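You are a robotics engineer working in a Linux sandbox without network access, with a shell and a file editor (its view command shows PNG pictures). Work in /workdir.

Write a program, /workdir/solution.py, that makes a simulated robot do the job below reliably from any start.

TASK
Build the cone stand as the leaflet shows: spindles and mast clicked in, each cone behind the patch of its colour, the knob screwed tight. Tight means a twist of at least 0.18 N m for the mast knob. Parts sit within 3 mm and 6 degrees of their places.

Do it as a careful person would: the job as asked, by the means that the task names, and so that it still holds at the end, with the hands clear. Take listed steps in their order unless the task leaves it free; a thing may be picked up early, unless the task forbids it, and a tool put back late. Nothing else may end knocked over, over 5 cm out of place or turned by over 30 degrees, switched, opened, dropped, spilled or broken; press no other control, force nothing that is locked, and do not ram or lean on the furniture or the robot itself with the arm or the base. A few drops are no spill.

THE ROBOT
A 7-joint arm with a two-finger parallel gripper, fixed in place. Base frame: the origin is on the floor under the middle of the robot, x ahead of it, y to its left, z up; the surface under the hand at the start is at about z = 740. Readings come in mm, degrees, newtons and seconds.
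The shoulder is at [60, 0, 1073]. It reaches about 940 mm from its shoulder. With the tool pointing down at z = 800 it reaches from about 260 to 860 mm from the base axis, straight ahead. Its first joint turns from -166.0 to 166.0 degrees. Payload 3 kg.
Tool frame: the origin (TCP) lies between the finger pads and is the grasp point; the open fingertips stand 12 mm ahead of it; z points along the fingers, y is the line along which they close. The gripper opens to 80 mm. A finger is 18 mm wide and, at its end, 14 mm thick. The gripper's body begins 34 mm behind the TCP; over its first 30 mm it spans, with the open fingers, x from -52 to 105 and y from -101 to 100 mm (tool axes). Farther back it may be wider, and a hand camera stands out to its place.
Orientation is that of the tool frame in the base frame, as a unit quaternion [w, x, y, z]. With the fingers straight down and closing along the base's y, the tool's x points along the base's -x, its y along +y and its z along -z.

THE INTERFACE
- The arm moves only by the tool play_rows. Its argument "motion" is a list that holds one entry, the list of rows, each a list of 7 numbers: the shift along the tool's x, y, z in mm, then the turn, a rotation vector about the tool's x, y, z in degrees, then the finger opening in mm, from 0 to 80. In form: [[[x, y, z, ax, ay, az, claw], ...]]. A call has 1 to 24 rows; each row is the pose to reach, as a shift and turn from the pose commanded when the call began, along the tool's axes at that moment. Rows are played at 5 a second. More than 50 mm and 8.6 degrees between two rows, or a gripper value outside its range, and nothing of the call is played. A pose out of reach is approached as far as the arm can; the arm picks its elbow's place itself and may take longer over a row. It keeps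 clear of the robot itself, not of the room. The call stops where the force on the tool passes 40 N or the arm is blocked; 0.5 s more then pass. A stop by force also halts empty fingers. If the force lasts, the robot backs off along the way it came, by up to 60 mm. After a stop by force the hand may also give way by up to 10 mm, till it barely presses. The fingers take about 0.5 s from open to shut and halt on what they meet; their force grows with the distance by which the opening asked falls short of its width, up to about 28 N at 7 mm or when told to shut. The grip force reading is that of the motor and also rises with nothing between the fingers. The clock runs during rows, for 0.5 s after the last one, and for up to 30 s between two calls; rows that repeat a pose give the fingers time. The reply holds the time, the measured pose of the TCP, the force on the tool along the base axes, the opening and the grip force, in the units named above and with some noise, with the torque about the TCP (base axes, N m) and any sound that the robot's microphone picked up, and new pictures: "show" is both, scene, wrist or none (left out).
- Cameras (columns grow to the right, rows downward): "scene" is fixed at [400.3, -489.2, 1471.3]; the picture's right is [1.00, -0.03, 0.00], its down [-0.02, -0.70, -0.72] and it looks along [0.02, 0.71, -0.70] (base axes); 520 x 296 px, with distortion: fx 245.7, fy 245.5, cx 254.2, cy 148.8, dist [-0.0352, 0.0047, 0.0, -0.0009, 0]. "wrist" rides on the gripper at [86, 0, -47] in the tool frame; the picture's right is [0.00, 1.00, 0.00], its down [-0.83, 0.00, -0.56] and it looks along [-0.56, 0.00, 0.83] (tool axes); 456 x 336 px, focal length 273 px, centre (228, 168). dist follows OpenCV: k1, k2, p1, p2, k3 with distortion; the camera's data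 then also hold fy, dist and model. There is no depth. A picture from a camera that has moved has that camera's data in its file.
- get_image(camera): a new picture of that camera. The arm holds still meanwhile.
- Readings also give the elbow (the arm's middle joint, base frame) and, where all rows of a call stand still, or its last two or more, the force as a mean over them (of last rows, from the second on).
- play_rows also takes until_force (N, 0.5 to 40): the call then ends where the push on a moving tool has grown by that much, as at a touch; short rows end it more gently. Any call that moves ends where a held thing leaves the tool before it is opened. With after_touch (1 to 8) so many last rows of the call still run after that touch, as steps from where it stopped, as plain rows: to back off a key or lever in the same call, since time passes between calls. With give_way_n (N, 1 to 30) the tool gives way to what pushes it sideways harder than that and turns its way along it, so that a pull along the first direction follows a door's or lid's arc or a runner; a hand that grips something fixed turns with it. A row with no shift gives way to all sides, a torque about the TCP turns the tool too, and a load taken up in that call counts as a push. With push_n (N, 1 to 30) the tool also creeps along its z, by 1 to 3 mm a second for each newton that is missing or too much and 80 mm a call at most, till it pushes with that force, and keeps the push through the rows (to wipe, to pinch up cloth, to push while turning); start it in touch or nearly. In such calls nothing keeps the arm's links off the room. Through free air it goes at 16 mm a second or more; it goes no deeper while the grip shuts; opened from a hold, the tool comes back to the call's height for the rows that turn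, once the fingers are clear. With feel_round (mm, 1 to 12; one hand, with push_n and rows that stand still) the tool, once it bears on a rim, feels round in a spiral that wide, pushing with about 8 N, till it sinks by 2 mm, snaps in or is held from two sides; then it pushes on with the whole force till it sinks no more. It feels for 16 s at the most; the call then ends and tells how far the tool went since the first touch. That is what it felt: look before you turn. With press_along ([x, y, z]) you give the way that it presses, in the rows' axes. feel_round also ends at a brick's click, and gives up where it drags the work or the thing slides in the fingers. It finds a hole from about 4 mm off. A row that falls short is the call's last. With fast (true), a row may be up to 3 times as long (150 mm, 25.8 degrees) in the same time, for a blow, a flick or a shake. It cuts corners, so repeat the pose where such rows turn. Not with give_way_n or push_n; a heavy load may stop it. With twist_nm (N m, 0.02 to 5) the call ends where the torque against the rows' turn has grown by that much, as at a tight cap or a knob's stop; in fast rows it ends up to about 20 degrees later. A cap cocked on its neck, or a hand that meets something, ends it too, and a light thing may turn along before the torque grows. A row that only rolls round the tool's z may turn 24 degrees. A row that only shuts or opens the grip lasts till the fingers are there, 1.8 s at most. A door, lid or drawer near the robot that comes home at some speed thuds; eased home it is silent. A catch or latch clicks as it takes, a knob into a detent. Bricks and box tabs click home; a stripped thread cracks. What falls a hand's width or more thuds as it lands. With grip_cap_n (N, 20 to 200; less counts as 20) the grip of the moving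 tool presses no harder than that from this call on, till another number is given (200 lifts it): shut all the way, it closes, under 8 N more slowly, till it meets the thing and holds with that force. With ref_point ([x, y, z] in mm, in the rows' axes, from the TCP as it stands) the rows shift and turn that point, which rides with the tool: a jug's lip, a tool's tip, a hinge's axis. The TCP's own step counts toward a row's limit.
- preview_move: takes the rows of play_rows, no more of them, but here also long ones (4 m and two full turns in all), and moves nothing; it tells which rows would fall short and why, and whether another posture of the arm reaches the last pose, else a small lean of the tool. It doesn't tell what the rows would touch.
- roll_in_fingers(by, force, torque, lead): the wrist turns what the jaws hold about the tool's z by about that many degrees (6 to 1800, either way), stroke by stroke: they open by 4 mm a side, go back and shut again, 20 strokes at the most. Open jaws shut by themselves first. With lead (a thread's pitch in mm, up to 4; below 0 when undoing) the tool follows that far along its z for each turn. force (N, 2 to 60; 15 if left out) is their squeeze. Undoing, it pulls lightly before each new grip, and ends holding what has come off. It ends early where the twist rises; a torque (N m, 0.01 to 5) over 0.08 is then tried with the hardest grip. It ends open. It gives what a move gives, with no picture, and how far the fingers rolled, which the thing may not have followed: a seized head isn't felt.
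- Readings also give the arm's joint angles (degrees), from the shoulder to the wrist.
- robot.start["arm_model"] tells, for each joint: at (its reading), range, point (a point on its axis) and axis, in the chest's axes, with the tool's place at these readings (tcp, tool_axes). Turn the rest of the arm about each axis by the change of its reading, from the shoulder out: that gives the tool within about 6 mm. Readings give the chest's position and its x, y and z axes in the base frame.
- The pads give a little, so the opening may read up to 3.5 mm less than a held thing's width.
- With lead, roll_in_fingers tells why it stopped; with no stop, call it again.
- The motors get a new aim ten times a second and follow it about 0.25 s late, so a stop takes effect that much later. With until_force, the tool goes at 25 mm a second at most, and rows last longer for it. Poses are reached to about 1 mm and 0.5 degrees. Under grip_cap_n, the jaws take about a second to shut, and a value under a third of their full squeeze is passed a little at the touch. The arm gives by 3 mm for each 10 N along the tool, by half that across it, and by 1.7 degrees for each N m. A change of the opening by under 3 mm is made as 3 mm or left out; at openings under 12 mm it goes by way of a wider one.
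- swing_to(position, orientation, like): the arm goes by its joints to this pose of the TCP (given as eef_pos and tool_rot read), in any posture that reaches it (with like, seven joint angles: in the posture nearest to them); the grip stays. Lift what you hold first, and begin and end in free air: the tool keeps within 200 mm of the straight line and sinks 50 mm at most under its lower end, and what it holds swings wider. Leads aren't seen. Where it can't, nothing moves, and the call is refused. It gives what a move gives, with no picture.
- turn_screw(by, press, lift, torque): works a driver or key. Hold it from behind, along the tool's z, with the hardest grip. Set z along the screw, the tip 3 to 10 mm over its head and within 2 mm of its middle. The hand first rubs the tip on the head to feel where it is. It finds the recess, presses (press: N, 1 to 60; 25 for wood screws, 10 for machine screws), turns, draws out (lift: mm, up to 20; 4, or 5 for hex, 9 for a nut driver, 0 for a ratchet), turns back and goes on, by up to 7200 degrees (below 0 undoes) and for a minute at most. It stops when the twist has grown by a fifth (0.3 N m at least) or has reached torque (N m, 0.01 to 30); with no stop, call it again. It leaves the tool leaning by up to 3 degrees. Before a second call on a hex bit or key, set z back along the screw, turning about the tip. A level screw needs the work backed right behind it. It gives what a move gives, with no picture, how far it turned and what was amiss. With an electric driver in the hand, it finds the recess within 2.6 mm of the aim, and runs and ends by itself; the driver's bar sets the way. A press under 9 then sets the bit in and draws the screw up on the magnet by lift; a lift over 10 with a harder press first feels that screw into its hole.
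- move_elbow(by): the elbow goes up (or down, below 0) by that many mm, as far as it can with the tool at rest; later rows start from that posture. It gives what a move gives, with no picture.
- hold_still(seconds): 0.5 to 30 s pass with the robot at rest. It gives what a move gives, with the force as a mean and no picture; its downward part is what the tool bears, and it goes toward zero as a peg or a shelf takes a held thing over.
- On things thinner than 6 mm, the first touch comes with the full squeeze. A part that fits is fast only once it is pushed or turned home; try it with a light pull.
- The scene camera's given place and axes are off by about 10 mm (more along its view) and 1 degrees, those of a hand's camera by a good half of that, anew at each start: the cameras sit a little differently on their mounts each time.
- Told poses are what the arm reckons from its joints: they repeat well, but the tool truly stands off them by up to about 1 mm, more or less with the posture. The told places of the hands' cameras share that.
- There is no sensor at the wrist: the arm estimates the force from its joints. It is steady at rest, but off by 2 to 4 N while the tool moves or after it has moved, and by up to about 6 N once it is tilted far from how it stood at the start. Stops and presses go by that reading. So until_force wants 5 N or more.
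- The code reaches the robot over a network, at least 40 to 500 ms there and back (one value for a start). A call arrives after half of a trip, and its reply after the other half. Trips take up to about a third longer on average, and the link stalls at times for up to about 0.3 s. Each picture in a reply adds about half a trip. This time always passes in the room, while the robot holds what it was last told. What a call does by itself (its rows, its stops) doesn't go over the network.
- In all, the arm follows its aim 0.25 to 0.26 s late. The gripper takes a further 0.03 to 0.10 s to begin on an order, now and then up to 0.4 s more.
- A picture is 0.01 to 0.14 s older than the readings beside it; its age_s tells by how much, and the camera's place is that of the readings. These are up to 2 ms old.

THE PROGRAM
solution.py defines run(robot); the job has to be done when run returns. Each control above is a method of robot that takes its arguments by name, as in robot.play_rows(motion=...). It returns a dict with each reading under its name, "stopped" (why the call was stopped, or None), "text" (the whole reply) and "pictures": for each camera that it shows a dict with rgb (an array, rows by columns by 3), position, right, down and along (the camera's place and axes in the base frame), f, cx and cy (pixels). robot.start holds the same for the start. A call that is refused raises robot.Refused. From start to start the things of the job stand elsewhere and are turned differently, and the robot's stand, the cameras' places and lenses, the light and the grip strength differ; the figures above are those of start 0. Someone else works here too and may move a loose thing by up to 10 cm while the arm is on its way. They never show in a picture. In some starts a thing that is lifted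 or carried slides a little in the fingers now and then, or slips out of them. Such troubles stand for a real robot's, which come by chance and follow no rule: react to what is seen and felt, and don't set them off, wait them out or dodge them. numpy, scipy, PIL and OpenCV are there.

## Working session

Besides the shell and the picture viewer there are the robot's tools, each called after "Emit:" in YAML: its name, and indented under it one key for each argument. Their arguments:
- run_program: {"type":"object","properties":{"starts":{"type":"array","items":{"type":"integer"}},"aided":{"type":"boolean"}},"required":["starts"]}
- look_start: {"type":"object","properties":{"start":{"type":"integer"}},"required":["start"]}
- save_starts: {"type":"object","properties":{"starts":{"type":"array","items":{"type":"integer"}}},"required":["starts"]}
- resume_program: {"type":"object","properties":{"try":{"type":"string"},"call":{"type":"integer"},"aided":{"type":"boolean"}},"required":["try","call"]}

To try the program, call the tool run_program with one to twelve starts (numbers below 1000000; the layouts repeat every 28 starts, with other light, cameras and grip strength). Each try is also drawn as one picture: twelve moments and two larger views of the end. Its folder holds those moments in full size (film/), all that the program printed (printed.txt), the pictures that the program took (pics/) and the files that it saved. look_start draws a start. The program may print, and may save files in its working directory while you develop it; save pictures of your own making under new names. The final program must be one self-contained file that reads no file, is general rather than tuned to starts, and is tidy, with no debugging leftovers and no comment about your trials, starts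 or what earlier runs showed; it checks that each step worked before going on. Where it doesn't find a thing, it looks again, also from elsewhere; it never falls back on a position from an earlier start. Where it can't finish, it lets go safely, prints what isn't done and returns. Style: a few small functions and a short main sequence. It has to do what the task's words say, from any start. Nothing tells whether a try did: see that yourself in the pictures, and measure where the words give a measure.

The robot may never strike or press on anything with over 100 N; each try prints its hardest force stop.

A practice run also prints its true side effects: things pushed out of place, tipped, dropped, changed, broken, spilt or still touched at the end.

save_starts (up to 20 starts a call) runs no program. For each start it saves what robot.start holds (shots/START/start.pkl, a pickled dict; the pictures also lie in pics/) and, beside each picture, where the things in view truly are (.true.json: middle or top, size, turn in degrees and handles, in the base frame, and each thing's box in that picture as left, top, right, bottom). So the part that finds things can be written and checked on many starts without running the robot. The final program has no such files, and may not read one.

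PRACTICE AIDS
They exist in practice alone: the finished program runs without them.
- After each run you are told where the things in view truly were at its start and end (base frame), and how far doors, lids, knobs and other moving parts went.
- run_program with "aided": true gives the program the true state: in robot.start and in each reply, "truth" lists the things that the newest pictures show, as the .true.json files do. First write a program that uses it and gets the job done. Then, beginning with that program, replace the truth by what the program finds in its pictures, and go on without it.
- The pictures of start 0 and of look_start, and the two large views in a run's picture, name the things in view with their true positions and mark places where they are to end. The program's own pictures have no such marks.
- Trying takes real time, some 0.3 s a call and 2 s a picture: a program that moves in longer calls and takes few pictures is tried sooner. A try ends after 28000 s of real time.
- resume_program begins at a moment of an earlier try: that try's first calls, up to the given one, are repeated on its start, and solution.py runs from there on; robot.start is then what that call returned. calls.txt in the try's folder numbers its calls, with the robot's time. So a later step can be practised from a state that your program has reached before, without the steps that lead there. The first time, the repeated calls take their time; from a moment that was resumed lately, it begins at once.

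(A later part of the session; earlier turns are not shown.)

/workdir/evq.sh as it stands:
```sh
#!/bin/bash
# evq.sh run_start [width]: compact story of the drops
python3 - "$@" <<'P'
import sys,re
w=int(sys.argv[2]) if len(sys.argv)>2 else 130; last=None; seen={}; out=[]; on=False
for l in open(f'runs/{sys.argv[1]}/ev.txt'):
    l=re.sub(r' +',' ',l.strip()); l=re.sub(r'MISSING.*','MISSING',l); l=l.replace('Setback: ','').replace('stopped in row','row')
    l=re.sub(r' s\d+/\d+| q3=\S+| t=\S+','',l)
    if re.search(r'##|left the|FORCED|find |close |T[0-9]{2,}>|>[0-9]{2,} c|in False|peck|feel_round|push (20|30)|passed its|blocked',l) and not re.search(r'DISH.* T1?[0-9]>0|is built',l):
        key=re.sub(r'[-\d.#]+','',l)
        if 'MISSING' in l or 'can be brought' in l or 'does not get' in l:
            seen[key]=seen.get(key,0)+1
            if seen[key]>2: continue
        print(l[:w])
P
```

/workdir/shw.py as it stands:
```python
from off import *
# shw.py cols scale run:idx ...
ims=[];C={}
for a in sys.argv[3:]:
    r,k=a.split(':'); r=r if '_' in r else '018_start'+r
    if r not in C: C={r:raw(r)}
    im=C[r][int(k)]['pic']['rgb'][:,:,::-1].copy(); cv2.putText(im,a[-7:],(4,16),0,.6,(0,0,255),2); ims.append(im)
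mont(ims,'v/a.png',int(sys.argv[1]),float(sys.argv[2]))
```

Emit:
run_program:
  starts: [31,32,35,38,39,42,45,47,49,51,52,54]
  aided: true

```text
start 31: the program ran to its end; ended at 2436 s after 1043 calls; force stops 0; side effects: none; picture: runs/022_start31/film.png
truly, at the start (base frame, mm): cone stand base middle [682.0, 329.0, 760.0], turned 67.0 degrees; cone dish middle [340.0, 461.0, 752.0], turned -31.0 degrees; cone holder middle [534.0, 447.0, 765.0], turned 46.0 degrees; overlock cone middle [844.0, 209.0, 798.0], turned 125.0 degrees; cone dish middle [462.0, 374.0, 752.0], turned 112.0 degrees; cone holder middle [424.0, 626.0, 765.0], turned -45.0 degrees; overlock cone middle [770.0, 109.0, 798.0], turned -44.0 degrees; cone dish middle [378.0, 528.0, 752.0], turned 146.0 degrees; cone holder middle [459.0, 591.0, 765.0], turned -53.0 degrees; overlock cone middle [904.0, 117.0, 798.0], turned -44.0 degrees; cone dish middle [479.0, 476.0, 752.0], turned -40.0 degrees; cone holder middle [562.0, 497.0, 765.0], turned 153.0 degrees; overlock cone middle [834.0, 46.0, 798.0], turned -44.0 degrees; thread guide bar middle [919.0, 26.0, 754.0], turned 46.0 degrees; spindle middle [474.0, 671.0, 788.0], turned -40.0 degrees; spindle middle [517.0, 635.0, 788.0], turned -40.0 degrees
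truly, at the end (base frame, mm): cone stand base middle [682.0, 329.0, 760.0], turned 67.0 degrees; cone dish middle [700.0, 373.0, 774.0], turned -54.0 degrees; overlock cone middle [637.0, 221.0, 823.0], turned 127.0 degrees; cone dish middle [728.0, 438.0, 774.0], turned 91.0 degrees; overlock cone middle [663.0, 285.0, 823.0], turned -37.0 degrees; cone dish middle [636.0, 220.0, 774.0], turned 119.0 degrees; overlock cone middle [701.0, 375.0, 823.0], turned -59.0 degrees; cone dish middle [664.0, 285.0, 774.0], turned -68.0 degrees; overlock cone middle [728.0, 438.0, 823.0], turned -62.0 degrees; thread guide bar middle [919.0, 25.0, 754.0], turned 46.0 degrees; square mast middle [907.0, 298.0, 746.0], turned -176.0 degrees; mast knob middle [748.0, 38.0, 758.0], turned -127.0 degrees
GAVE UP [('mast', 0)]
Stopped: too many setbacks. Not done: mast, guide bar, knob

start 32: the program ran to its end; ended at 1779 s after 760 calls; force stops 0; side effects: none; picture: runs/022_start32/film.png
truly, at the start (base frame, mm): cone stand base middle [661.0, 321.0, 760.0], turned 57.0 degrees; cone dish middle [339.0, 448.0, 752.0], turned -51.0 degrees; cone holder middle [379.0, 533.0, 765.0], turned 115.0 degrees; overlock cone middle [843.0, 176.0, 798.0], turned -38.0 degrees; cone dish middle [460.0, 313.0, 752.0], turned -7.0 degrees; cone holder middle [550.0, 350.0, 752.0], turned 47.0 degrees; overlock cone middle [782.0, 97.0, 798.0], turned -38.0 degrees; cone dish middle [446.0, 513.0, 752.0], turned 141.0 degrees; cone holder middle [567.0, 419.0, 765.0], turned 134.0 degrees; overlock cone middle [914.0, 120.0, 798.0], turned -38.0 degrees; cone dish middle [469.0, 603.0, 752.0], turned 118.0 degrees; cone holder middle [547.0, 535.0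, 765.0], turned -180.0 degrees; overlock cone middle [852.0, 41.0, 798.0], turned -38.0 degrees; thread guide bar middle [939.0, 30.0, 754.0], turned 52.0 degrees; spindle middle [517.0, 636.0, 788.0], turned -45.0 degrees; spindle middle [557.0, 596.0, 788.0], turned -45.0 degrees
truly, at the end (base frame, mm): cone stand base middle [661.0, 321.0, 760.0], turned 57.0 degrees; cone dish middle [687.0, 361.0, 774.0], turned -83.0 degrees; cone holder middle [687.0, 362.0, 790.0], turned 59.0 degrees; overlock cone middle [843.0, 176.0, 798.0], turned -38.0 degrees; cone dish middle [724.0, 420.0, 774.0], turned -25.0 degrees; overlock cone middle [636.0, 281.0, 823.0], turned -11.0 degrees; cone dish middle [446.0, 513.0, 752.0], turned 141.0 degrees; cone holder middle [646.0, 424.0, 757.0], turned 119.0 degrees; overlock cone middle [689.0, 362.0, 823.0], turned -75.0 degrees; cone dish middle [635.0, 280.0, 774.0], turned 113.0 degrees; overlock cone middle [726.0, 422.0, 823.0], turned -4.0 degrees; thread guide bar middle [661.0, 321.0, 925.0], turned 57.0 degrees; spindle middle [486.0, 402.0, 752.0], turned -161.0 degrees; spindle middle [687.0, 362.0, 794.0], turned -65.0 degrees; square mast middle [661.0, 321.0, 846.0], turned -33.0 degrees; mast knob middle [661.0, 321.0, 942.0], turned -23.0 degrees
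GAVE UP [('spindle', -118)]
The cone stand is built.

start 35: the program ran to its end; ended at 2669 s after 1022 calls; force stops 0; side effects: none; picture: runs/022_start35/film.png
truly, at the start (base frame, mm): cone stand base middle [775.0, 323.0, 760.0], turned 34.0 degrees; cone dish middle [305.0, 540.0, 752.0], turned 124.0 degrees; cone holder middle [495.0, 348.0, 757.0], turned 161.0 degrees; overlock cone middle [845.0, 196.0, 798.0], turned -12.0 degrees; cone dish middle [407.0, 414.0, 752.0], turned -45.0 degrees; cone holder middle [475.0, 586.0, 765.0], turned -45.0 degrees; overlock cone middle [788.0, 124.0, 798.0], turned -45.0 degrees; cone dish middle [397.0, 581.0, 752.0], turned -140.0 degrees; cone holder middle [426.0, 641.0, 765.0], turned -88.0 degrees; overlock cone middle [923.0, 131.0, 798.0], turned -45.0 degrees; cone dish middle [511.0, 449.0, 752.0], turned 128.0 degrees; cone holder middle [561.0, 525.0, 765.0], turned -35.0 degrees; overlock cone middle [852.0, 60.0, 798.0], turned -45.0 degrees; thread guide bar middle [937.0, 39.0, 754.0], turned 45.0 degrees; spindle middle [481.0, 671.0, 788.0], turned -45.0 degrees; spindle middle [521.0, 632.0, 788.0], turned -45.0 degrees
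truly, at the end (base frame, mm): cone stand base middle [741.0, 307.0, 760.0], turned 34.0 degrees; cone dish middle [840.0, 373.0, 774.0], turned -6.0 degrees; overlock cone middle [845.0, 196.0, 798.0], turned -12.0 degrees; cone dish middle [701.0, 280.0, 774.0], turned -78.0 degrees; overlock cone middle [701.0, 281.0, 823.0], turned -16.0 degrees; cone dish middle [781.0, 334.0, 774.0], turned 153.0 degrees; overlock cone middle [780.0, 335.0, 823.0], turned -21.0 degrees; cone dish middle [515.0, 451.0, 752.0], turned 127.0 degrees; cone holder middle [537.0, 593.0, 765.0], turned -35.0 degrees; overlock cone middle [840.0, 374.0, 823.0], turned -86.0 degrees; thread guide bar middle [937.0, 39.0, 754.0], turned 45.0 degrees; spindle middle [871.0, 457.0, 744.0], turned -137.0 degrees; square mast middle [943.0, 214.0, 840.0], turned -45.0 degrees; mast knob middle [769.0, 40.0, 758.0], turned -45.0 degrees; cone board middle [873.0, 103.0, 758.0], turned -45.0 degrees
GAVE UP [('spindle', -118)]
GAVE UP [('mast', 0)]
Stopped: too many setbacks. Not done: spindle, mast, guide bar, knob

start 38: the program ran to its end; ended at 2769 s after 995 calls; force stops 0; side effects: none; picture: runs/022_start38/film.png
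truly, at the start (base frame, mm): cone stand base middle [688.0, 163.0, 760.0], turned 47.0 degrees; cone dish middle [224.0, 354.0, 752.0], turned 13.0 degrees; cone holder middle [354.0, 501.0, 765.0], turned 160.0 degrees; overlock cone middle [773.0, 62.0, 798.0], turned -40.0 degrees; cone dish middle [387.0, 235.0, 752.0], turned -10.0 degrees; cone holder middle [414.0, 463.0, 765.0], turned 93.0 degrees; overlock cone middle [708.0, -14.0, 798.0], turned -40.0 degrees; cone dish middle [318.0, 413.0, 752.0], turned 22.0 degrees; cone holder middle [351.0, 324.0, 765.0], turned 33.0 degrees; overlock cone middle [841.0, 4.0, 798.0], turned -40.0 degrees; cone dish middle [462.0, 296.0, 752.0], turned -71.0 degrees; cone holder middle [403.0, 347.0, 765.0], turned -16.0 degrees; overlock cone middle [777.0, -72.0, 798.0], turned -40.0 degrees; thread guide bar middle [863.0, -86.0, 754.0], turned 50.0 degrees; spindle middle [535.0, 411.0, 788.0], turned -43.0 degrees; square mast middle [854.0, 89.0, 840.0], turned -40.0 degrees
truly, at the end (base frame, mm): cone stand base middle [688.0, 163.0, 760.0], turned 47.0 degrees; cone dish middle [224.0, 354.0, 752.0], turned 13.0 degrees; cone holder middle [388.0, 494.0, 765.0], turned 158.0 degrees; overlock cone middle [773.0, 62.0, 798.0], turned -40.0 degrees; overlock cone middle [655.0, 129.0, 823.0], turned -29.0 degrees; cone dish middle [720.0, 198.0, 774.0], turned -31.0 degrees; cone holder middle [720.0, 198.0, 790.0], turned 9.0 degrees; overlock cone middle [721.0, 197.0, 823.0], turned -39.0 degrees; cone dish middle [655.0, 127.0, 774.0], turned -140.0 degrees; overlock cone middle [767.0, 251.0, 823.0], turned -22.0 degrees; thread guide bar middle [688.0, 163.0, 925.0], turned 47.0 degrees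; spindle middle [720.0, 198.0, 794.0], turned -73.0 degrees; square mast middle [688.0, 163.0, 846.0], turned -43.0 degrees; mast knob middle [688.0, 163.0, 942.0], turned -35.0 degrees; cone board middle [794.0, -28.0, 758.0], turned -40.0 degrees
GAVE UP [('spindle', -118)]
The cone stand is built.

start 39: the program ran to its end; ended at 2508 s after 1074 calls; force stops 0; side effects: none; picture: runs/022_start39/film.png
truly, at the start (base frame, mm): cone stand base middle [706.0, 316.0, 760.0], turned 60.0 degrees; cone dish middle [270.0, 460.0, 752.0], turned -175.0 degrees; cone holder middle [411.0, 601.0, 765.0], turned -23.0 degrees; overlock cone middle [804.0, 164.0, 798.0], turned -42.0 degrees; cone dish middle [396.0, 308.0, 751.0], turned 125.0 degrees; cone holder middle [352.0, 545.0, 765.0], turned -30.0 degrees; overlock cone middle [738.0, 90.0, 798.0], turned -42.0 degrees; cone dish middle [472.0, 365.0, 750.0], turned -55.0 degrees; cone holder middle [484.0, 498.0, 765.0], turned -50.0 degrees; overlock cone middle [871.0, 105.0, 798.0], turned -42.0 degrees; cone dish middle [414.0, 458.0, 752.0], turned 180.0 degrees; cone holder middle [499.0, 430.0, 765.0], turned -22.0 degrees; overlock cone middle [805.0, 30.0, 798.0], turned -42.0 degrees; thread guide bar middle [891.0, 14.0, 754.0], turned 48.0 degrees; spindle middle [534.0, 539.0, 788.0], turned -50.0 degrees; spindle middle [569.0, 496.0, 788.0], turned -50.0 degrees
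truly, at the end (base frame, mm): cone stand base middle [706.0, 316.0, 760.0], turned 60.0 degrees; overlock cone middle [647.0, 214.0, 823.0], turned -24.0 degrees; overlock cone middle [682.0, 274.0, 823.0], turned -15.0 degrees; cone dish middle [647.0, 214.0, 774.0], turned -138.0 degrees; overlock cone middle [731.0, 358.0, 823.0], turned -65.0 degrees; overlock cone middle [766.0, 419.0, 823.0], turned -72.0 degrees; thread guide bar middle [891.0, 14.0, 754.0], turned 48.0 degrees; square mast middle [751.0, 316.0, 774.0], turned 58.0 degrees; mast knob middle [723.0, 5.0, 758.0], turned -42.0 degrees
GAVE UP [('mast', 0)]
Stopped: too many setbacks. Not done: mast, guide bar, knob

start 42: the program ran to its end; ended at 2372 s after 961 calls; force stops 0; side effects: none; picture: runs/022_start42/film.png
truly, at the start (base frame, mm): cone stand base middle [739.0, 266.0, 760.0], turned 30.0 degrees; cone dish middle [318.0, 392.0, 752.0], turned 52.0 degrees; cone holder middle [341.0, 493.0, 765.0], turned -87.0 degrees; overlock cone middle [861.0, 124.0, 798.0], turned -47.0 degrees; cone dish middle [379.0, 338.0, 752.0], turned 38.0 degrees; cone holder middle [515.0, 368.0, 765.0], turned 65.0 degrees; overlock cone middle [815.0, 63.0, 798.0], turned -157.0 degrees; cone dish middle [456.0, 538.0, 752.0], turned -71.0 degrees; cone holder middle [535.0, 421.0, 765.0], turned -142.0 degrees; overlock cone middle [923.0, 59.0, 798.0], turned -47.0 degrees; cone dish middle [469.0, 405.0, 752.0], turned -45.0 degrees; cone holder middle [623.0, 420.0, 752.0], turned 73.0 degrees; overlock cone middle [867.0, -2.0, 798.0], turned 169.0 degrees; thread guide bar middle [935.0, -34.0, 754.0], turned 43.0 degrees; spindle middle [481.0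, 600.0, 788.0], turned -45.0 degrees; spindle middle [521.0, 561.0, 788.0], turned -45.0 degrees
truly, at the end (base frame, mm): cone stand base middle [739.0, 266.0, 760.0], turned 30.0 degrees; cone dish middle [841.0, 325.0, 774.0], turned -17.0 degrees; overlock cone middle [861.0, 124.0, 798.0], turned -46.0 degrees; cone dish middle [697.0, 242.0, 774.0], turned 3.0 degrees; overlock cone middle [697.0, 243.0, 823.0], turned -142.0 degrees; cone dish middle [781.0, 291.0, 774.0], turned -74.0 degrees; overlock cone middle [782.0, 291.0, 823.0], turned -17.0 degrees; cone dish middle [468.0, 403.0, 752.0], turned -45.0 degrees; cone holder middle [623.0, 420.0, 752.0], turned 73.0 degrees; overlock cone middle [842.0, 325.0, 823.0], turned 157.0 degrees; thread guide bar middle [739.0, 267.0, 925.0], turned 30.0 degrees; spindle middle [574.0, 532.0, 752.0], turned 54.0 degrees; square mast middle [739.0, 266.0, 846.0], turned -60.0 degrees; mast knob middle [739.0, 266.0, 942.0], turned 107.0 degrees; cone board middle [872.0, 32.0, 758.0], turned -46.0 degrees
GAVE UP [('spindle', -118)]
The cone stand is built.

start 45: the program ran to its end; ended at 2191 s after 916 calls; force stops 0; side effects: none; picture: runs/022_start45/film.png
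truly, at the start (base frame, mm): cone stand base middle [727.0, 316.0, 760.0], turned 66.0 degrees; cone dish middle [340.0, 408.0, 752.0], turned -42.0 degrees; cone holder middle [442.0, 558.0, 765.0], turned -66.0 degrees; overlock cone middle [859.0, 129.0, 798.0], turned -50.0 degrees; cone dish middle [410.0, 301.0, 752.0], turned -105.0 degrees; cone holder middle [488.0, 520.0, 765.0], turned -44.0 degrees; overlock cone middle [782.0, 65.0, 798.0], turned -50.0 degrees; cone dish middle [368.0, 506.0, 752.0], turned -115.0 degrees; cone holder middle [513.0, 320.0, 752.0], turned 62.0 degrees; overlock cone middle [920.0, 70.0, 798.0], turned 136.0 degrees; cone dish middle [438.0, 448.0, 752.0], turned -133.0 degrees; cone holder middle [550.0, 447.0, 765.0], turned -42.0 degrees; overlock cone middle [840.0, -4.0, 798.0], turned -50.0 degrees; thread guide bar middle [923.0, -33.0, 754.0], turned 40.0 degrees; spindle middle [469.0, 608.0, 788.0], turned -42.0 degrees; spindle middle [510.0, 570.0, 788.0], turned -42.0 degrees
truly, at the end (base frame, mm): cone stand base middle [728.0, 316.0, 760.0], turned 66.0 degrees; cone dish middle [776.0, 424.0, 774.0], turned -92.0 degrees; overlock cone middle [859.0, 129.0, 798.0], turned -50.0 degrees; cone dish middle [410.0, 301.0, 752.0], turned -105.0 degrees; overlock cone middle [708.0, 273.0, 823.0], turned 15.0 degrees; cone dish middle [747.0, 360.0, 774.0], turned -168.0 degrees; cone holder middle [513.0, 320.0, 752.0], turned 62.0 degrees; overlock cone middle [749.0, 360.0, 823.0], turned 106.0 degrees; cone dish middle [708.0, 272.0, 774.0], turned -92.0 degrees; overlock cone middle [776.0, 425.0, 823.0], turned -70.0 degrees; thread guide bar middle [727.0, 316.0, 925.0], turned 66.0 degrees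; square mast middle [728.0, 316.0, 846.0], turned -24.0 degrees; mast knob middle [728.0, 316.0, 942.0], turned -40.0 degrees; cone board middle [865.0, 36.0, 758.0], turned -50.0 degrees; spindle board middle [447.0, 459.0, 755.0], turned -42.0 degrees
GAVE UP [('spindle', -118)]
The cone stand is built.

start 47: the program ran to its end; ended at 2749 s after 1155 calls; force stops 0; side effects: none; picture: runs/022_start47/film.png
truly, at the start (base frame, mm): cone stand base middle [610.0, 109.0, 760.0], turned -119.0 degrees; cone dish middle [264.0, 322.0, 752.0], turned 15.0 degrees; cone holder middle [514.0, 376.0, 765.0], turned -167.0 degrees; overlock cone middle [807.0, 27.0, 798.0], turned -38.0 degrees; cone dish middle [356.0, 206.0, 752.0], turned 30.0 degrees; cone holder middle [484.0, 177.0, 757.0], turned 64.0 degrees; overlock cone middle [746.0, -53.0, 798.0], turned -38.0 degrees; cone dish middle [394.0, 365.0, 752.0], turned 44.0 degrees; cone holder middle [513.0, 291.0, 765.0], turned 58.0 degrees; overlock cone middle [878.0, -28.0, 798.0], turned -38.0 degrees; cone dish middle [433.0, 299.0, 752.0], turned -45.0 degrees; cone holder middle [541.0, 332.0, 765.0], turned 34.0 degrees; overlock cone middle [817.0, -107.0, 798.0], turned -38.0 degrees; thread guide bar middle [904.0, -117.0, 754.0], turned 52.0 degrees; spindle middle [446.0, 494.0, 788.0], turned -45.0 degrees; spindle middle [486.0, 455.0, 788.0], turned -45.0 degrees
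truly, at the end (base frame, mm): cone stand base middle [610.0, 109.0, 760.0], turned -119.0 degrees; cone dish middle [587.0, 67.0, 774.0], turned 28.0 degrees; cone holder middle [512.0, 376.0, 765.0], turned -169.0 degrees; overlock cone middle [668.0, 213.0, 823.0], turned -22.0 degrees; cone dish middle [633.0, 151.0, 774.0], turned 6.0 degrees; overlock cone middle [633.0, 151.0, 823.0], turned -10.0 degrees; cone dish middle [667.0, 213.0, 774.0], turned -17.0 degrees; overlock cone middle [588.0, 68.0, 823.0], turned -37.0 degrees; cone dish middle [433.0, 299.0, 752.0], turned -45.0 degrees; overlock cone middle [817.0, -107.0, 798.0], turned -38.0 degrees; thread guide bar middle [610.0, 109.0, 925.0], turned 62.0 degrees; spindle middle [420.0, 434.0, 752.0], turned 40.0 degrees; square mast middle [610.0, 109.0, 846.0], turned 62.0 degrees; mast knob middle [610.0, 109.0, 942.0], turned 75.0 degrees; cone board middle [833.0, -63.0, 758.0], turned -38.0 degrees; spindle board middle [417.0, 347.0, 755.0], turned -45.0 degrees
GAVE UP [('spindle', 118)]
The cone stand is built.

start 49: the program ran to its end; ended at 1607 s after 746 calls; force stops 0; side effects: none; picture: runs/022_start49/film.png
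truly, at the start (base frame, mm): cone stand base middle [677.0, 267.0, 760.0], turned 24.0 degrees; cone dish middle [333.0, 516.0, 749.0], turned 124.0 degrees; cone holder middle [454.0, 549.0, 765.0], turned -40.0 degrees; overlock cone middle [835.0, 127.0, 798.0], turned -36.0 degrees; cone dish middle [351.0, 409.0, 752.0], turned -160.0 degrees; cone holder middle [474.0, 319.0, 765.0], turned 28.0 degrees; overlock cone middle [776.0, 46.0, 798.0], turned -36.0 degrees; cone dish middle [405.0, 469.0, 752.0], turned -45.0 degrees; cone holder middle [495.0, 471.0, 765.0], turned 25.0 degrees; overlock cone middle [908.0, 74.0, 798.0], turned -36.0 degrees; cone dish middle [469.0, 405.0, 752.0], turned -45.0 degrees; cone holder middle [548.0, 397.0, 765.0], turned -145.0 degrees; overlock cone middle [849.0, -7.0, 798.0], turned -36.0 degrees; thread guide bar middle [936.0, -15.0, 754.0], turned 54.0 degrees; spindle middle [482.0, 600.0, 788.0], turned -45.0 degrees; spindle middle [521.0, 561.0, 788.0], turned -45.0 degrees
truly, at the end (base frame, mm): cone stand base middle [677.0, 267.0, 760.0], turned 24.0 degrees; cone dish middle [784.0, 316.0, 774.0], turned 57.0 degrees; overlock cone middle [569.0, 217.0, 823.0], turned -11.0 degrees; cone dish middle [721.0, 287.0, 774.0], turned 170.0 degrees; overlock cone middle [633.0, 247.0, 823.0], turned -14.0 degrees; cone dish middle [633.0, 247.0, 774.0], turned -18.0 degrees; overlock cone middle [720.0, 288.0, 823.0], turned -18.0 degrees; cone dish middle [570.0, 218.0, 774.0], turned -84.0 degrees; overlock cone middle [785.0, 315.0, 823.0], turned -23.0 degrees; thread guide bar middle [677.0, 267.0, 925.0], turned 25.0 degrees; square mast middle [677.0, 267.0, 846.0], turned 25.0 degrees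; mast knob middle [677.0, 267.0, 942.0], turned -54.0 degrees; spindle board middle [453.0, 453.0, 755.0], turned -45.0 degrees; cone board middle [864.0, 38.0, 758.0], turned -36.0 degrees
The cone stand is built.

start 51: the program ran to its end; ended at 3525 s after 1441 calls; force stops 1, the hardest at 40 N; side effects: none; picture: runs/022_start51/film.png
truly, at the start (base frame, mm): cone stand base middle [665.0, 351.0, 760.0], turned 36.0 degrees; cone dish middle [262.0, 444.0, 752.0], turned -38.0 degrees; cone holder middle [399.0, 603.0, 765.0], turned -49.0 degrees; overlock cone middle [792.0, 150.0, 798.0], turned 90.0 degrees; cone dish middle [312.0, 368.0, 751.0], turned -109.0 degrees; cone holder middle [457.0, 322.0, 757.0], turned -114.0 degrees; overlock cone middle [743.0, 75.0, 798.0], turned -41.0 degrees; cone dish middle [343.0, 495.0, 752.0], turned -171.0 degrees; cone holder middle [429.0, 376.0, 765.0], turned -91.0 degrees; overlock cone middle [877.0, 91.0, 798.0], turned -41.0 degrees; cone dish middle [421.0, 452.0, 752.0], turned -49.0 degrees; cone holder middle [511.0, 508.0, 765.0], turned -45.0 degrees; overlock cone middle [811.0, 16.0, 798.0], turned -41.0 degrees; thread guide bar middle [897.0, 0.0, 754.0], turned 49.0 degrees; spindle middle [449.0, 646.0, 788.0], turned -49.0 degrees; spindle middle [485.0, 603.0, 788.0], turned -49.0 degrees
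truly, at the end (base frame, mm): cone stand base middle [666.0, 351.0, 760.0], turned 36.0 degrees; cone dish middle [704.0, 378.0, 774.0], turned -75.0 degrees; overlock cone middle [792.0, 150.0, 798.0], turned 90.0 degrees; cone dish middle [761.0, 419.0, 774.0], turned 66.0 degrees; overlock cone middle [627.0, 321.0, 823.0], turned 143.0 degrees; cone dish middle [626.0, 323.0, 774.0], turned 170.0 degrees; cone holder middle [704.0, 379.0, 790.0], turned -100.0 degrees; overlock cone middle [850.0, 155.0, 798.0], turned -38.0 degrees; cone dish middle [421.0, 452.0, 752.0], turned -49.0 degrees; cone holder middle [513.0, 506.0, 765.0], turned -46.0 degrees; overlock cone middle [763.0, 419.0, 823.0], turned -59.0 degrees; thread guide bar middle [666.0, 350.0, 925.0], turned 35.0 degrees; spindle middle [529.0, 344.0, 752.0], turned 170.0 degrees; square mast middle [666.0, 351.0, 846.0], turned -54.0 degrees; mast knob middle [666.0, 351.0, 942.0], turned 142.0 degrees; spindle board middle [408.0, 500.0, 755.0], turned -49.0 degrees
GAVE UP [('spindle', -118)]
GAVE UP [('cone', 48)]
The cone stand is built.

start 52: the program ran to its end; ended at 3351 s after 1289 calls; force stops 0; side effects: none; picture: runs/022_start52/film.png
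truly, at the start (base frame, mm): cone stand base middle [688.0, 325.0, 760.0], turned -158.0 degrees; cone dish middle [263.0, 488.0, 751.0], turned 83.0 degrees; cone holder middle [493.0, 595.0, 765.0], turned 162.0 degrees; overlock cone middle [835.0, 207.0, 798.0], turned -45.0 degrees; cone dish middle [357.0, 446.0, 752.0], turned -85.0 degrees; cone holder middle [489.0, 361.0, 757.0], turned 39.0 degrees; overlock cone middle [765.0, 136.0, 798.0], turned -45.0 degrees; cone dish middle [405.0, 540.0, 752.0], turned -45.0 degrees; cone holder middle [510.0, 424.0, 765.0], turned -163.0 degrees; overlock cone middle [899.0, 143.0, 798.0], turned -45.0 degrees; cone dish middle [469.0, 476.0, 752.0], turned -45.0 degrees; cone holder middle [423.0, 622.0, 765.0], turned -5.0 degrees; overlock cone middle [828.0, 72.0, 798.0], turned -45.0 degrees; thread guide bar middle [913.0, 51.0, 754.0], turned 45.0 degrees; spindle middle [482.0, 671.0, 788.0], turned -45.0 degrees; spindle middle [521.0, 631.0, 788.0], turned -45.0 degrees
truly, at the end (base frame, mm): cone stand base middle [688.0, 325.0, 760.0], turned -158.0 degrees; cone dish middle [798.0, 370.0, 774.0], turned -127.0 degrees; overlock cone middle [798.0, 369.0, 823.0], turned -16.0 degrees; cone dish middle [733.0, 343.0, 774.0], turned -118.0 degrees; overlock cone middle [732.0, 343.0, 823.0], turned -37.0 degrees; cone dish middle [643.0, 307.0, 774.0], turned -48.0 degrees; cone holder middle [510.0, 424.0, 765.0], turned -163.0 degrees; overlock cone middle [645.0, 306.0, 823.0], turned -45.0 degrees; cone dish middle [469.0, 476.0, 752.0], turned -45.0 degrees; overlock cone middle [828.0, 72.0, 798.0], turned -45.0 degrees; thread guide bar middle [913.0, 51.0, 754.0], turned 45.0 degrees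; square mast middle [868.0, 328.0, 746.0], turned -43.0 degrees; mast knob middle [745.0, 53.0, 758.0], turned -45.0 degrees
GAVE UP [('spindle', 118)]
GAVE UP [('mast', 0)]
Stopped: too many setbacks. Not done: spindle, mast, guide bar, knob

start 54: the program ran to its end; ended at 2044 s after 835 calls; force stops 0; side effects: none; picture: runs/022_start54/film.png
truly, at the start (base frame, mm): cone stand base middle [652.0, 333.0, 760.0], turned 68.0 degrees; cone dish middle [321.0, 462.0, 752.0], turned 6.0 degrees; cone holder middle [434.0, 649.0, 765.0], turned 17.0 degrees; overlock cone middle [817.0, 194.0, 798.0], turned 113.0 degrees; cone dish middle [402.0, 371.0, 752.0], turned -66.0 degrees; cone holder middle [475.0, 585.0, 765.0], turned -45.0 degrees; overlock cone middle [769.0, 125.0, 798.0], turned -44.0 degrees; cone dish middle [371.0, 573.0, 752.0], turned -106.0 degrees; cone holder middle [515.0, 546.0, 765.0], turned -45.0 degrees; overlock cone middle [906.0, 142.0, 798.0], turned 76.0 degrees; cone dish middle [506.0, 400.0, 750.0], turned 48.0 degrees; cone holder middle [551.0, 468.0, 765.0], turned -12.0 degrees; overlock cone middle [834.0, 62.0, 798.0], turned -44.0 degrees; thread guide bar middle [922.0, 56.0, 754.0], turned -130.0 degrees; spindle middle [482.0, 671.0, 788.0], turned -45.0 degrees; spindle middle [521.0, 631.0, 788.0], turned -45.0 degrees
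truly, at the end (base frame, mm): cone stand base middle [652.0, 333.0, 760.0], turned 68.0 degrees; overlock cone middle [607.0, 224.0, 823.0], turned 121.0 degrees; cone dish middle [670.0, 378.0, 774.0], turned -83.0 degrees; overlock cone middle [635.0, 288.0, 823.0], turned -30.0 degrees; cone dish middle [697.0, 442.0, 774.0], turned -138.0 degrees; overlock cone middle [670.0, 377.0, 823.0], turned 93.0 degrees; cone dish middle [607.0, 224.0, 774.0], turned 144.0 degrees; overlock cone middle [697.0, 442.0, 823.0], turned -48.0 degrees; thread guide bar middle [922.0, 56.0, 754.0], turned -130.0 degrees; square mast middle [492.0, 437.0, 754.0], turned 123.0 degrees; mast knob middle [751.0, 42.0, 758.0], turned -44.0 degrees; spindle board middle [453.0, 523.0, 755.0], turned -45.0 degrees; leaflet middle [681.0, 761.0, 873.0], turned -43.0 degrees
GAVE UP [('mast', 0)]
Stopped: too many setbacks. Not done: mast, guide bar, knob
```

```bash
cd /workdir; cp -r src src_v3e; cat > evs.sh <<'E'
#!/bin/bash
# evs.sh run kind [width]: story for one kind
./evq.sh $1 ${3:-140} | awk -v k="$2" 'BEGIN{IGNORECASE=1} tolower($0) ~ k || /FORCED|PUSH|left the|in False|peck|passed|blocked|next part|arm has|does not get/ {print}' 
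E
chmod +x evs.sh; for r in 32 35 38 42; do echo "== $r"; ./evq.sh 022_start$r 135 | awk '{print} /GAVE UP/{exit}' | head -42; done
```

```text
== 32
[119] FORCED DROP [588.7 526.3 861.9]
[120] ## the spindle is not where it was.
[131] find spindle #31 ['[589.6 508.2 752.2] T90 true[-0.6 -0.2 -0.2] T90']
[141] close spindle #35 q0.73 [589.5 508. 752.5] T90
[151] FORCED DROP [554.2 575.4 861.4]
[152] ## the spindle is not where it was.
[164] find spindle #40 ['[521.7 586.5 757.4] T84 true[-0.7 -0.5 -0.4] T97']
[174] close spindle #44 q0.77 [521.4 586.7 757.6] T83
[174] SPINDLE at[589.8 507.3 752.6] T90>0 c12.7 lean5/85 r721/64>635/120 d0 tw0
[177] ## the spindle has shifted.
[189] SPINDLE at[589.6 507.7 752. ] T90>0 c14.5 lean10/80 r721/64>634/120 d0 tw0
[192] ## the spindle has shifted.
[205] SPINDLE at[589.7 507.9 752.3] T90>0 c16.5 lean10/80 r721/64>635/120 d0 tw0
[208] ## the spindle has shifted.
[222] SPINDLE at[589.5 508.3 752.9] T90>0 c18.9 lean5/85 r721/64>635/120 d0 tw0
[266] SPINDLE at[521.1 587.2 757.3] T96>90 c17.5 lean4/10 r747/87>591/66 d6 tw0
[291] find spindle #74 ['[486.6 400.6 751.6] T90 true[-0.6 1.4 0.4] T90']
[303] close spindle #78 q0.63 [486.9 401.8 751.4] T90
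[303] SPINDLE at[486.9 401.8 751.4] T90>0 c10.2 lean10/80 r575/68>578/109 d0 tw0
[306] ## the spindle has shifted.
[318] find spindle #83 ['[486.6 401.8 751.9] T90 true[-0.6 0.2 0.1] T90']
[328] close spindle #87 q0.62 [486.8 401.3 751.4] T90
[328] SPINDLE at[486.8 401.3 751.4] T90>0 c12.4 lean10/80 r575/68>578/109 d0 tw0
[332] ## the spindle has shifted.
[332] ## GAVE UP [('spindle', -118)]
== 35
[92] FORCED DROP [839.8 372.6 859.8]
[106] ## the spindle is not where it was.
[120] find spindle #36 ['[872.9 457.3 743.6] T90 ']
[131] close spindle #40 q0.65 [873.4 456.8 743.5] T90
[166] FORCED DROP [757.3 376.8 862.3]
[167] ## the spindle is not where it was.
[180] find spindle #48 ['[760.8 393.8 756.3] T114 true[-1.8 2.2 -2.3] T74']
[191] close spindle #52 q0.58 [760.1 394.5 755. ] T109
[191] SPINDLE at[760.1 394.5 755. ] T109>0 c19.3 lean24/85 r797/-77>791/113 d0 tw0
[250] ## the next part is not to be had.
[262] find spindle #67 ['[873.3 458.9 743.2] T90 ']
[272] close spindle #71 q0.67 [872.4 456.5 743.8] T90
[272] ## the next part is not to be had.
[287] find spindle #75 [] MISSING
[324] find spindle #87 [] MISSING
[358] ## the next part is not to be had.
[447] ## the next part is not to be had.
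[532] ## the next part is not to be had.
[588] find spindle #171 ['[835.1 355.9 795.6] T2 true[-54.1 -21.9 -1.6] T180']
[598] close spindle #175 q0.32 [833.7 357.5 793.8] T0
[634] ## the next part is not to be had.
[634] ## GAVE UP [('spindle', -118)]
== 38
[75] FORCED DROP [482.8 498.4 920.9]
[76] ## the spindle is not where it was.
[88] find spindle #25 ['[492.7 519.6 747.4] T97 true[ 2.3 -0.6 1.6] T97']
[98] close spindle #29 q0.73 [494.6 519.5 748.4] T98
[131] FORCED DROP [508.4 452.3 860. ]
[132] ## the spindle is not where it was.
[146] find spindle #37 ['[525.3 493.5 743. ] T90 true[ 0.7 -1.5 1. ] T90', '[491.5 548.2 743.6] T90 true[ 1.5 -2.2 0.4] T90']
[157] close spindle #41 q0.68 [526.6 492. 743.3] T90
[172] close spindle #45 q0.69 [491.9 547.3 742.9] T90
[195] PUSH ASIDE ## [479.8 526.2 753.6] [604.1 435.3 753.6] [673.2 51.4 753.6 2.4 0. -0. ]
[211] find spindle #52 ['[647.5 403.7 743.5] T90 true[-0.5 0.3 0.5] T90', '[491.5 548.1 743.7] T90 true[ 1.5 -2.1 0.3] T90']
[223] close spindle #56 q0.67 [647.3 404.5 743.2] T90
[237] close spindle #60 q0.69 [491.8 547.3 743. ] T90
[237] SPINDLE at[647.3 404.5 743.2] T90>90 c7.6 lean10/10 r713/54>564/101 d0 tw-55
[268] SPINDLE at[472.5 382.5 752.3] T90>0 c10.1 lean10/80 r568/103>602/124 d0 tw0
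[310] ## the next part is not to be had.
[322] find spindle #79 [] MISSING
[359] find spindle #91 [] MISSING
[397] find spindle #103 ['[491. 548. 744.8] T90 ']
[410] close spindle #107 q0.68 [491.8 547.4 743. ] T90
[410] ## the next part is not to be had.
[493] ## the next part is not to be had.
[583] ## the next part is not to be had.
[583] ## GAVE UP [('spindle', -118)]
== 42
[77] FORCED DROP [630.8 490.9 921.4]
[78] ## the spindle is not where it was.
[91] find spindle #26 ['[610.6 497.7 752.9] T90 true[-89.6 63.3 35.1] T0']
[101] close spindle #30 q0.80 [610.1 497.5 752.7] T90
[132] FORCED DROP [576. 524.8 860.8]
[133] ## the spindle is not where it was.
[146] find spindle #38 ['[584.9 525.1 752.9] T90 true[-0.9 -0.1 -0.9] T90']
[157] close spindle #42 q0.81 [584.7 525.3 753.1] T90
[178] SPINDLE at[584.7 525.3 753.1] T90>90 c16.3 lean20/20 r750/-19>651/-48 d0 tw55
[183] ## the spindle is not where it was.
[195] find spindle #50 ['[602.5 515.1 752.7] T90 true[-18.5 9.9 -0.7] T90']
[205] close spindle #54 q0.70 [602.2 514.7 753.4] T90
[205] SPINDLE at[602.2 514.7 753.4] T90>90 c10.5 lean10/10 r751/-22>558/32 d0 tw55
[209] ## the spindle has shifted.
[222] SPINDLE at[602.4 515. 752.7] T90>90 c15.7 lean20/20 r751/-21>641/-52 d0 tw55
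[226] ## the spindle has shifted.
[239] SPINDLE at[601.7 514.9 753.2] T90>90 c19.6 lean20/20 r751/-21>641/-52 d0 tw55
[243] ## the spindle has shifted.
[254] SPINDLE at[602.7 514.7 753.2] T90>90 c16.5 lean10/10 r751/-21>558/33 d0 tw55
[264] ## the spindle is not where it was.
[275] find spindle #74 ['[575.3 532.2 752.8] T90 true[-0.3 -0.2 -0.8] T90'] MISSING
[285] close spindle #78 q0.79 [575.5 532.3 752.7] T90
[323] find spindle #90 ['[601.3 500.1 753.4] T90 true[-26.3 31.9 -1.4] T90']
[335] close spindle #94 q0.80 [601. 499.9 752.7] T90
[335] SPINDLE at[601. 499.9 752.7] T90>90 c25.0 lean10/10 r764/-11>602/-20 d0 tw0
[362] SPINDLE at[413.5 455.9 752.9] T90>0 c11.3 lean10/80 r551/-23>678/113 d0 tw0
[403] ## GAVE UP [('spindle', -118)]
```

```bash
cd /workdir && grep -h "confirm spindle" runs/022_*/ev.txt | grep -v " T0$" | awk '$5!=""' | grep -E "T(7|8|9|10|11)[0-9]" | cut -c1-120 | head -70
```

```text
[164]   confirm spindle #40 q0.68 [ 0.2 -0.7  0.1] true[-0.8  0.7 -0.6] T90
[177]   confirm spindle #45 q0.71 [-1.5  3.9  0. ] true[ 0.7 -3.3 -0.6] T90
[189]   confirm spindle #49 q0.67 [ 1.3 -3.6 -0.7] true[-0.6  0.3  0. ] T90
[189]   confirm spindle #49 q0.69 [-0.3  0.7 -0.7] true[-0.1 -1.4  0.2] T97
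[192]   confirm spindle #50 q0.75 [-1.1  4.2  0.4] true[ 0.5 -3.9 -0.4] T90
[205]   confirm spindle #54 q0.64 [ 1.1 -4.  -0.1] true[-0.7  0.1 -0.3] T90
[205]   confirm spindle #54 q0.71 [0.1 0.1 0.5] true[-0.2 -1.5 -0.4] T97
[208]   confirm spindle #55 q0.71 [-1.2  4.1  0.5] true[ 0.5 -4.  -0.7] T90
[222]   confirm spindle #59 q0.64 [ 1.1 -3.7  0.1] true[-0.5 -0.3 -0.9] T90
[222]   confirm spindle #59 q0.67 [-0.2 -0.3 -0.1] true[-0.1 -1.2 -0.3] T97
[225]   confirm spindle #60 q0.70 [-0.9  2.6 -0.2] true[ 0.3 -2.9 -0.6] T90
[269]   confirm spindle #68 q0.75 [-0.7  1.  -0.4] true[ 0.7 -2.2  0.1] T97
[291]   confirm spindle #74 q0.54 [-3.2 -3.  -1.3] true[-1.1  0.5 -5.1] T90
[306]   confirm spindle #79 q0.63 [-1.6  4.1 -0.2] true[ 0.7 -3.9  0.8] T90
[318]   confirm spindle #83 q0.53 [ 1.5 -4.1 -0.2] true[-0.8  0.2  1. ] T90
[332]   confirm spindle #88 q0.61 [-1.3  4.9 -0.1] true[ 0.5 -4.2  0.7] T90
[470]   confirm spindle #106 q0.56 [-0.4 -4.9 -0.8] true[0.9 0.7 1.5] T90
[195]   confirm spindle #53 q0.72 [ 0.4  0.1 -0. ] true[-1.5  1.4 -1. ] T74
[146]   confirm spindle #37 q0.09 [-7.8 -9.4 -4.3] true[ 6.2 35.9 -0.1] T90
[176]   confirm spindle #46 q0.79 [0.2 0.2 0. ] [ 0.  0. -0.] true[ -8.7  80.7 -43.8] T90
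[211]   confirm spindle #52 q0.55 [-0.5  0.9  0.5] true[ 1.6 -2.2  0.6] T90
[240]   confirm spindle #61 q0.55 [-0.3  0.8 -0.5] true[-0.  -1.3  1.3] T90
[268]   confirm spindle #67 q0.68 [-2.4  1.3 -0.9] true[ 1.5 -0.5 -0.3] T90
[272]   confirm spindle #68 q0.58 [ 2.  -1.4 -0.9] true[-0.6  0.9  0.6] T90
[106]   confirm spindle #30 q0.62 [ 2.5  0.4 -1.2] true[-2.5 -0.2  0.8] T76
[117]   confirm spindle #34 q0.54 [-2.9 -0.1  1.4] true[ 0.4 -0.2 -0.6] T76
[130]   confirm spindle #39 q0.51 [ 0.7 -1.3 -3.5] true[-0.7  1.7  1.8] T76
[166]   confirm spindle #48 q0.61 [ 2.   1.6 -0.6] true[-4.  -2.5  1. ] T90
[146]   confirm spindle #38 q0.78 [0.7 0.1 0.9] true[-26.8  27.3  -1.6] T90
[160]   confirm spindle #43 q0.82 [-0.1 -0.3 -0. ] [0. 0. 0.] true[-16.2  42.9 -36.6] T90
[181]   confirm spindle #46 q0.62 [1.4 1.1 0.2] true[-2.1 -1.5 -1.3] T90
[195]   confirm spindle #50 q0.77 [ 0.5  0.1 -0.8] true[-27.3  27.3  -0.8] T90
[209]   confirm spindle #55 q0.49 [ 2.4 -1.8 -0.2] true[-20.7  12.1  -1.2] T90
[222]   confirm spindle #59 q0.77 [-1.   0.1 -0.1] true[-26.2  27.2  -0.7] T90
[222]   confirm spindle #59 q0.66 [-2.2  2.1 -0.5] true[-18.4  10.   -0.7] T90
[226]   confirm spindle #60 q0.56 [-2.9  1.9 -0.4] true[-15.5   8.1  -0.4] T90
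[239]   confirm spindle #64 q0.77 [-0.4 -0.3  0.6] true[-25.9  27.5  -1.3] T90
[239]   confirm spindle #64 q0.66 [ 2.2 -2.   0.8] true[-17.7  10.1  -1.2] T90
[243]   confirm spindle #65 q0.53 [-2.1  2.  -0.3] true[-15.6   8.1  -0.9] T90
[254]   confirm spindle #69 q0.78 [ 0.5 -0.  -0.5] true[-26.4  27.5  -0.7] T90
[254]   confirm spindle #69 q0.66 [ 3.1 -2.3  0.4] true[-18.7  10.3  -1.2] T90
[258]   confirm spindle #70 q0.52 [ 2.1 -1.6  0.1] true[-20.8  12.   -1.3] T90
[275]   confirm spindle #74 q0.18 [-1.1  1.2  0.8] true[-34.2  33.3  -1.5] T90
[340]   confirm spindle #95 q0.66 [ 0.2 -0.1 -0.5] true[-26.2  32.2  -0.2] T90
[362]   confirm spindle #101 q0.60 [-0.4  0.   0.1] true[-1.1 -0.4 -0.8] T90
[112]   confirm spindle #32 q0.75 [-0.1  0.5  0. ] [0. 0. 0.] true[ 19.7  -9.8 -36.8] T90
[181]   confirm spindle #41 q0.61 [ 0.2  0.4 -0.6] true[-0.2  1.1 -0.8] T90
[205]   confirm spindle #47 q0.43 [-1.1  1.7  0.1] true[ 1.3 -0.8 -0.6] T90
[103]   confirm spindle #31 q0.56 [-0.9 -1.1 -1.2] true[-0.4  2.4  1.5] T90
[141]   confirm spindle #41 q0.55 [-0.6  1.  -1.1] true[-0.4  0.7 -0.2] T90
[169]   confirm spindle #47 q0.71 [-0.8 -0.8 -0.9] true[-1.   1.4  0.8] T90
[239]   confirm spindle #57 q0.56 [ 3.9  0.2 -0.7] true[-4.9  1.2  1.5] T90
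[252]   confirm spindle #61 q0.69 [-4.2 -0.2 -0. ] true[-0.7  1.4  1.6] T90
[255]   confirm spindle #62 q0.73 [-3.3  0.5 -0. ] true[2.6 0.9 1.6] T90
[187]   confirm spindle #45 q0.64 [-0.7  1.5 -0.9] true[-0.9  3.1 -0.1] T90
[213]   confirm spindle #51 q0.54 [ 1.4  3.2 -0.8] true[-0.6  0.3 -2.2] T90
[267]   confirm spindle #63 q0.64 [ 0.8  2.6 -0.5] true[-1.3 -2.2 -0.3] T90
```

```bash
cd /workdir && for r in 45 47 51 52; do echo "== $r"; ./evq.sh 022_start$r 135 | awk '{print} /GAVE UP/{exit}' | head -36; done
```

```text
== 45
[70] FORCED DROP [592.5 522. 862.7]
[71] ## the spindle is not where it was.
[82] find spindle #25 ['[550.2 534.1 789.5] T0 true[-40.2 35.9 -1.5] T0']
[92] close spindle #29 q0.69 [550.1 534. 789.5] T0
[106] FORCED DROP [775.6 425.9 922.1]
[121] ## the spindle is not where it was.
[134] find spindle #39 [] MISSING
[171] find spindle #51 [] MISSING
[281] ## the next part is not to be had.
[292] find spindle #76 ['[1021.5 103.2 789.5] T0 ']
[292] ## the next part is not to be had.
[304] ## the next part is not to be had.
[317] ## the next part is not to be had.
[329] ## the next part is not to be had.
[343] ## the next part is not to be had.
[343] ## GAVE UP [('spindle', -118)]
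== 47
[83] FORCED DROP [589.6 346.6 922.6]
[84] ## the spindle is not where it was.
[97] find spindle #27 ['[543.4 402.4 752.9] T90 true[ 1.6 3.6 -0.9] T90']
[108] close spindle #31 q0.67 [545. 404.5 753.4] T90
[178] SPINDLE at[545. 404.5 753.4] T90>90 c15.9 lean0/0 r656/29>569/77 d0 tw0
[205] find spindle #47 [] MISSING
[240] find spindle #59 [] MISSING
[276] ## the next part is not to be had.
[363] ## the next part is not to be had.
[449] ## the next part is not to be had.
[541] ## the next part is not to be had.
[630] ## the next part is not to be had.
[722] ## the next part is not to be had.
[722] ## GAVE UP [('spindle', 118)]
== 51
[75] FORCED DROP [645.2 501.7 862.6]
[76] ## the spindle is not where it was.
[90] find spindle #26 ['[639.1 460.3 743.3] T90 ']
[100] close spindle #30 q0.66 [639.4 459.7 743.7] T90
[100] SPINDLE at[639.4 459.7 743.7] T90>0 c13.6 lean0/90 r735/81>581/-97 d0 tw0
[113] FORCED DROP [639.8 402.5 796.5]
[114] ## the spindle is not where it was.
[128] find spindle #36 ['[645.2 443.5 745.2] T90 true[-1.2 0.5 -1.2] T90']
[138] close spindle #40 q0.69 [645. 442.3 745.3] T90
[138] SPINDLE at[645. 442.3 745.3] T90>90 c18.0 lean5/5 r724/51>634/-58 d0 tw0
[236] SPINDLE at[434. 519.6 751.2] T90>0 c12.0 lean10/80 r626/-60>584/81 d0 tw0
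[239] ## the spindle has shifted.
[252] SPINDLE at[433.7 519.6 750.4] T90>0 c12.8 lean0/90 r655/124>580/-97 d0 tw0
[302] ## the spindle is not where it was.
[315] find spindle #73 [] MISSING
[352] find spindle #85 [] MISSING
[388] ## the next part is not to be had.
[472] ## the next part is not to be had.
[560] ## the next part is not to be had.
[560] ## GAVE UP [('spindle', -118)]
== 52
[75] FORCED DROP [733.7 450.4 921. ]
[76] ## the spindle is not where it was.
[88] find spindle #26 ['[756. 449.9 744.1] T90 ']
[100] close spindle #30 q0.65 [756.4 449.7 744.3] T90
[108] FORCED DROP [714.7 462. 860.4]
[109] ## the spindle is not where it was.
[122] find spindle #35 ['[730.4 450.5 743.6] T90 ']
[133] close spindle #39 q0.68 [729.1 450.7 744.2] T90
[133] SPINDLE at[729.1 450.7 744.2] T90>90 c20.1 lean40/40 r803/160>567/60 d0 tw55
[140] ## the spindle is not where it was.
[154] find spindle #44 [] MISSING
[191] find spindle #56 ['[727.7 460.6 744.4] T90 '] MISSING
[200] close spindle #60 q0.63 [727.4 460.6 744. ] T90
[235] find spindle #72 [] MISSING
[235] SPINDLE at[727.4 460.6 744. ] T90>0 c14.2 lean45/45 r787/147>816/41 d0 tw0
[314] ## the next part is not to be had.
[393] ## the next part is not to be had.
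[481] ## the next part is not to be had.
[572] ## the next part is not to be had.
[663] ## the next part is not to be had.
[663] ## GAVE UP [('spindle', 118)]
```

```bash
cd /workdir && python3 shw.py 4 1 022_start47:44 022_start47:45 022_start47:46 022_start47:47 022_start51:70 022_start51:71 022_start51:72 022_start51:73 022_start45:36 022_start45:37 022_start45:38 022_start45:39; sed -n '/\[178\]/,/\[205\]/p' runs/022_start47/ev.txt | cut -c1-170 | head -20;  sed -n '/\[252\] SPI/,/\[315\]/p' runs/022_start51/ev.txt | cut -c1-170 | head -40
```

```text
[178]   shows_seated spindle #40 q0.72 [-0.2 -0.  -0.9] [ 0.1 -0.3 -0. ] true[45.7 84.6 -0.1] T0
[178] SPINDLE t=373.9 at[545.  404.5 753.4] T90>90 c15.9 lean0/0 r656/29>569/77 s577/492 d0 tw0 q3=-5.0
[181]   confirm spindle #41 q0.61 [ 0.2  0.4 -0.6] true[-0.2  1.1 -0.8] T90
[186]   hand #42 q0.60/0.60 n24 [0. 0. 0. 0. 0. 0.] gap 6.5 true[ 0.5  1.1 -0.6] T90
[186]   gap 6.5
[190]   hand #43 q0.52/0.67 n24 [-1.1  0.2  0.3 -0.1  1.   0. ] gap 6.5 true[ 0.2  0.6 -1.6] T90
[192]     stopped in row 22: touch; the commanded pose now lies on the  [403.5, 454.0, 762.6] F [-0.3, -1.4, 1.8] gap 6.5
[205]   confirm spindle #47 q0.43 [-1.1  1.7  0.1] true[ 1.3 -0.8 -0.6] T90
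[252] SPINDLE t=593.7 at[433.7 519.6 750.4] T90>0 c12.8 lean0/90 r655/124>580/-97 s577/558 d0 tw0 q3=12.4
[255]   confirm spindle #62 q0.73 [-3.3  0.5 -0. ] true[2.6 0.9 1.6] T90
[264]   hand #63 q0.00/0.00 n1 [0. 0. 0. 0. 0. 0.] gap 6.5 true[2.5 0.8 1.2] T90
[264]   gap 6.5
[280]   hand #64 q0.00/0.00 n1 [0. 0. 0. 0. 0. 0.] gap 6.5 true[ 0.2 -0.4  3.9] T180
[280]   confirm base #64 q0.74 [ 0.2  1.  -0. ] [0.  0.  0.1] true[-1.2  1.4 -0.3] T0
[284]     stopped in row 10: touch; the commanded pose now lies on the  [574.3, 270.8, 833.9] F [-0.2, 1.3, -1.4] gap 6.5
[284]   in True [ 0.  -0.  11.7] [-0.2, 1.3, -1.4]
[286]   push 16 {} [-0.3  1.3 -1.4] F after [-2.6, 1.6, 6.0] clicked False
[288]   push 25 {} [  0.1   0.3 -14.1] F after [-3.3, 2.3, 6.7] clicked False
[289]     None thud [574.3, 272.2, 818.4] F [-1.0, 1.9, -0.8] gap 18.6
[302]   shows_seated spindle #69 q0.23 [-0.4  0.3 -1.1] [-0.2 -0.4 -0. ] true[55.9 42.3  0.7] T0
[302] ## Setback: the spindle is not where it was.
[315]   confirm base #73 q0.82 [-0.1 -0.4 -0.1] [ 0.   0.  -0.3] true[-1.   1.8 -0.2] T0
```

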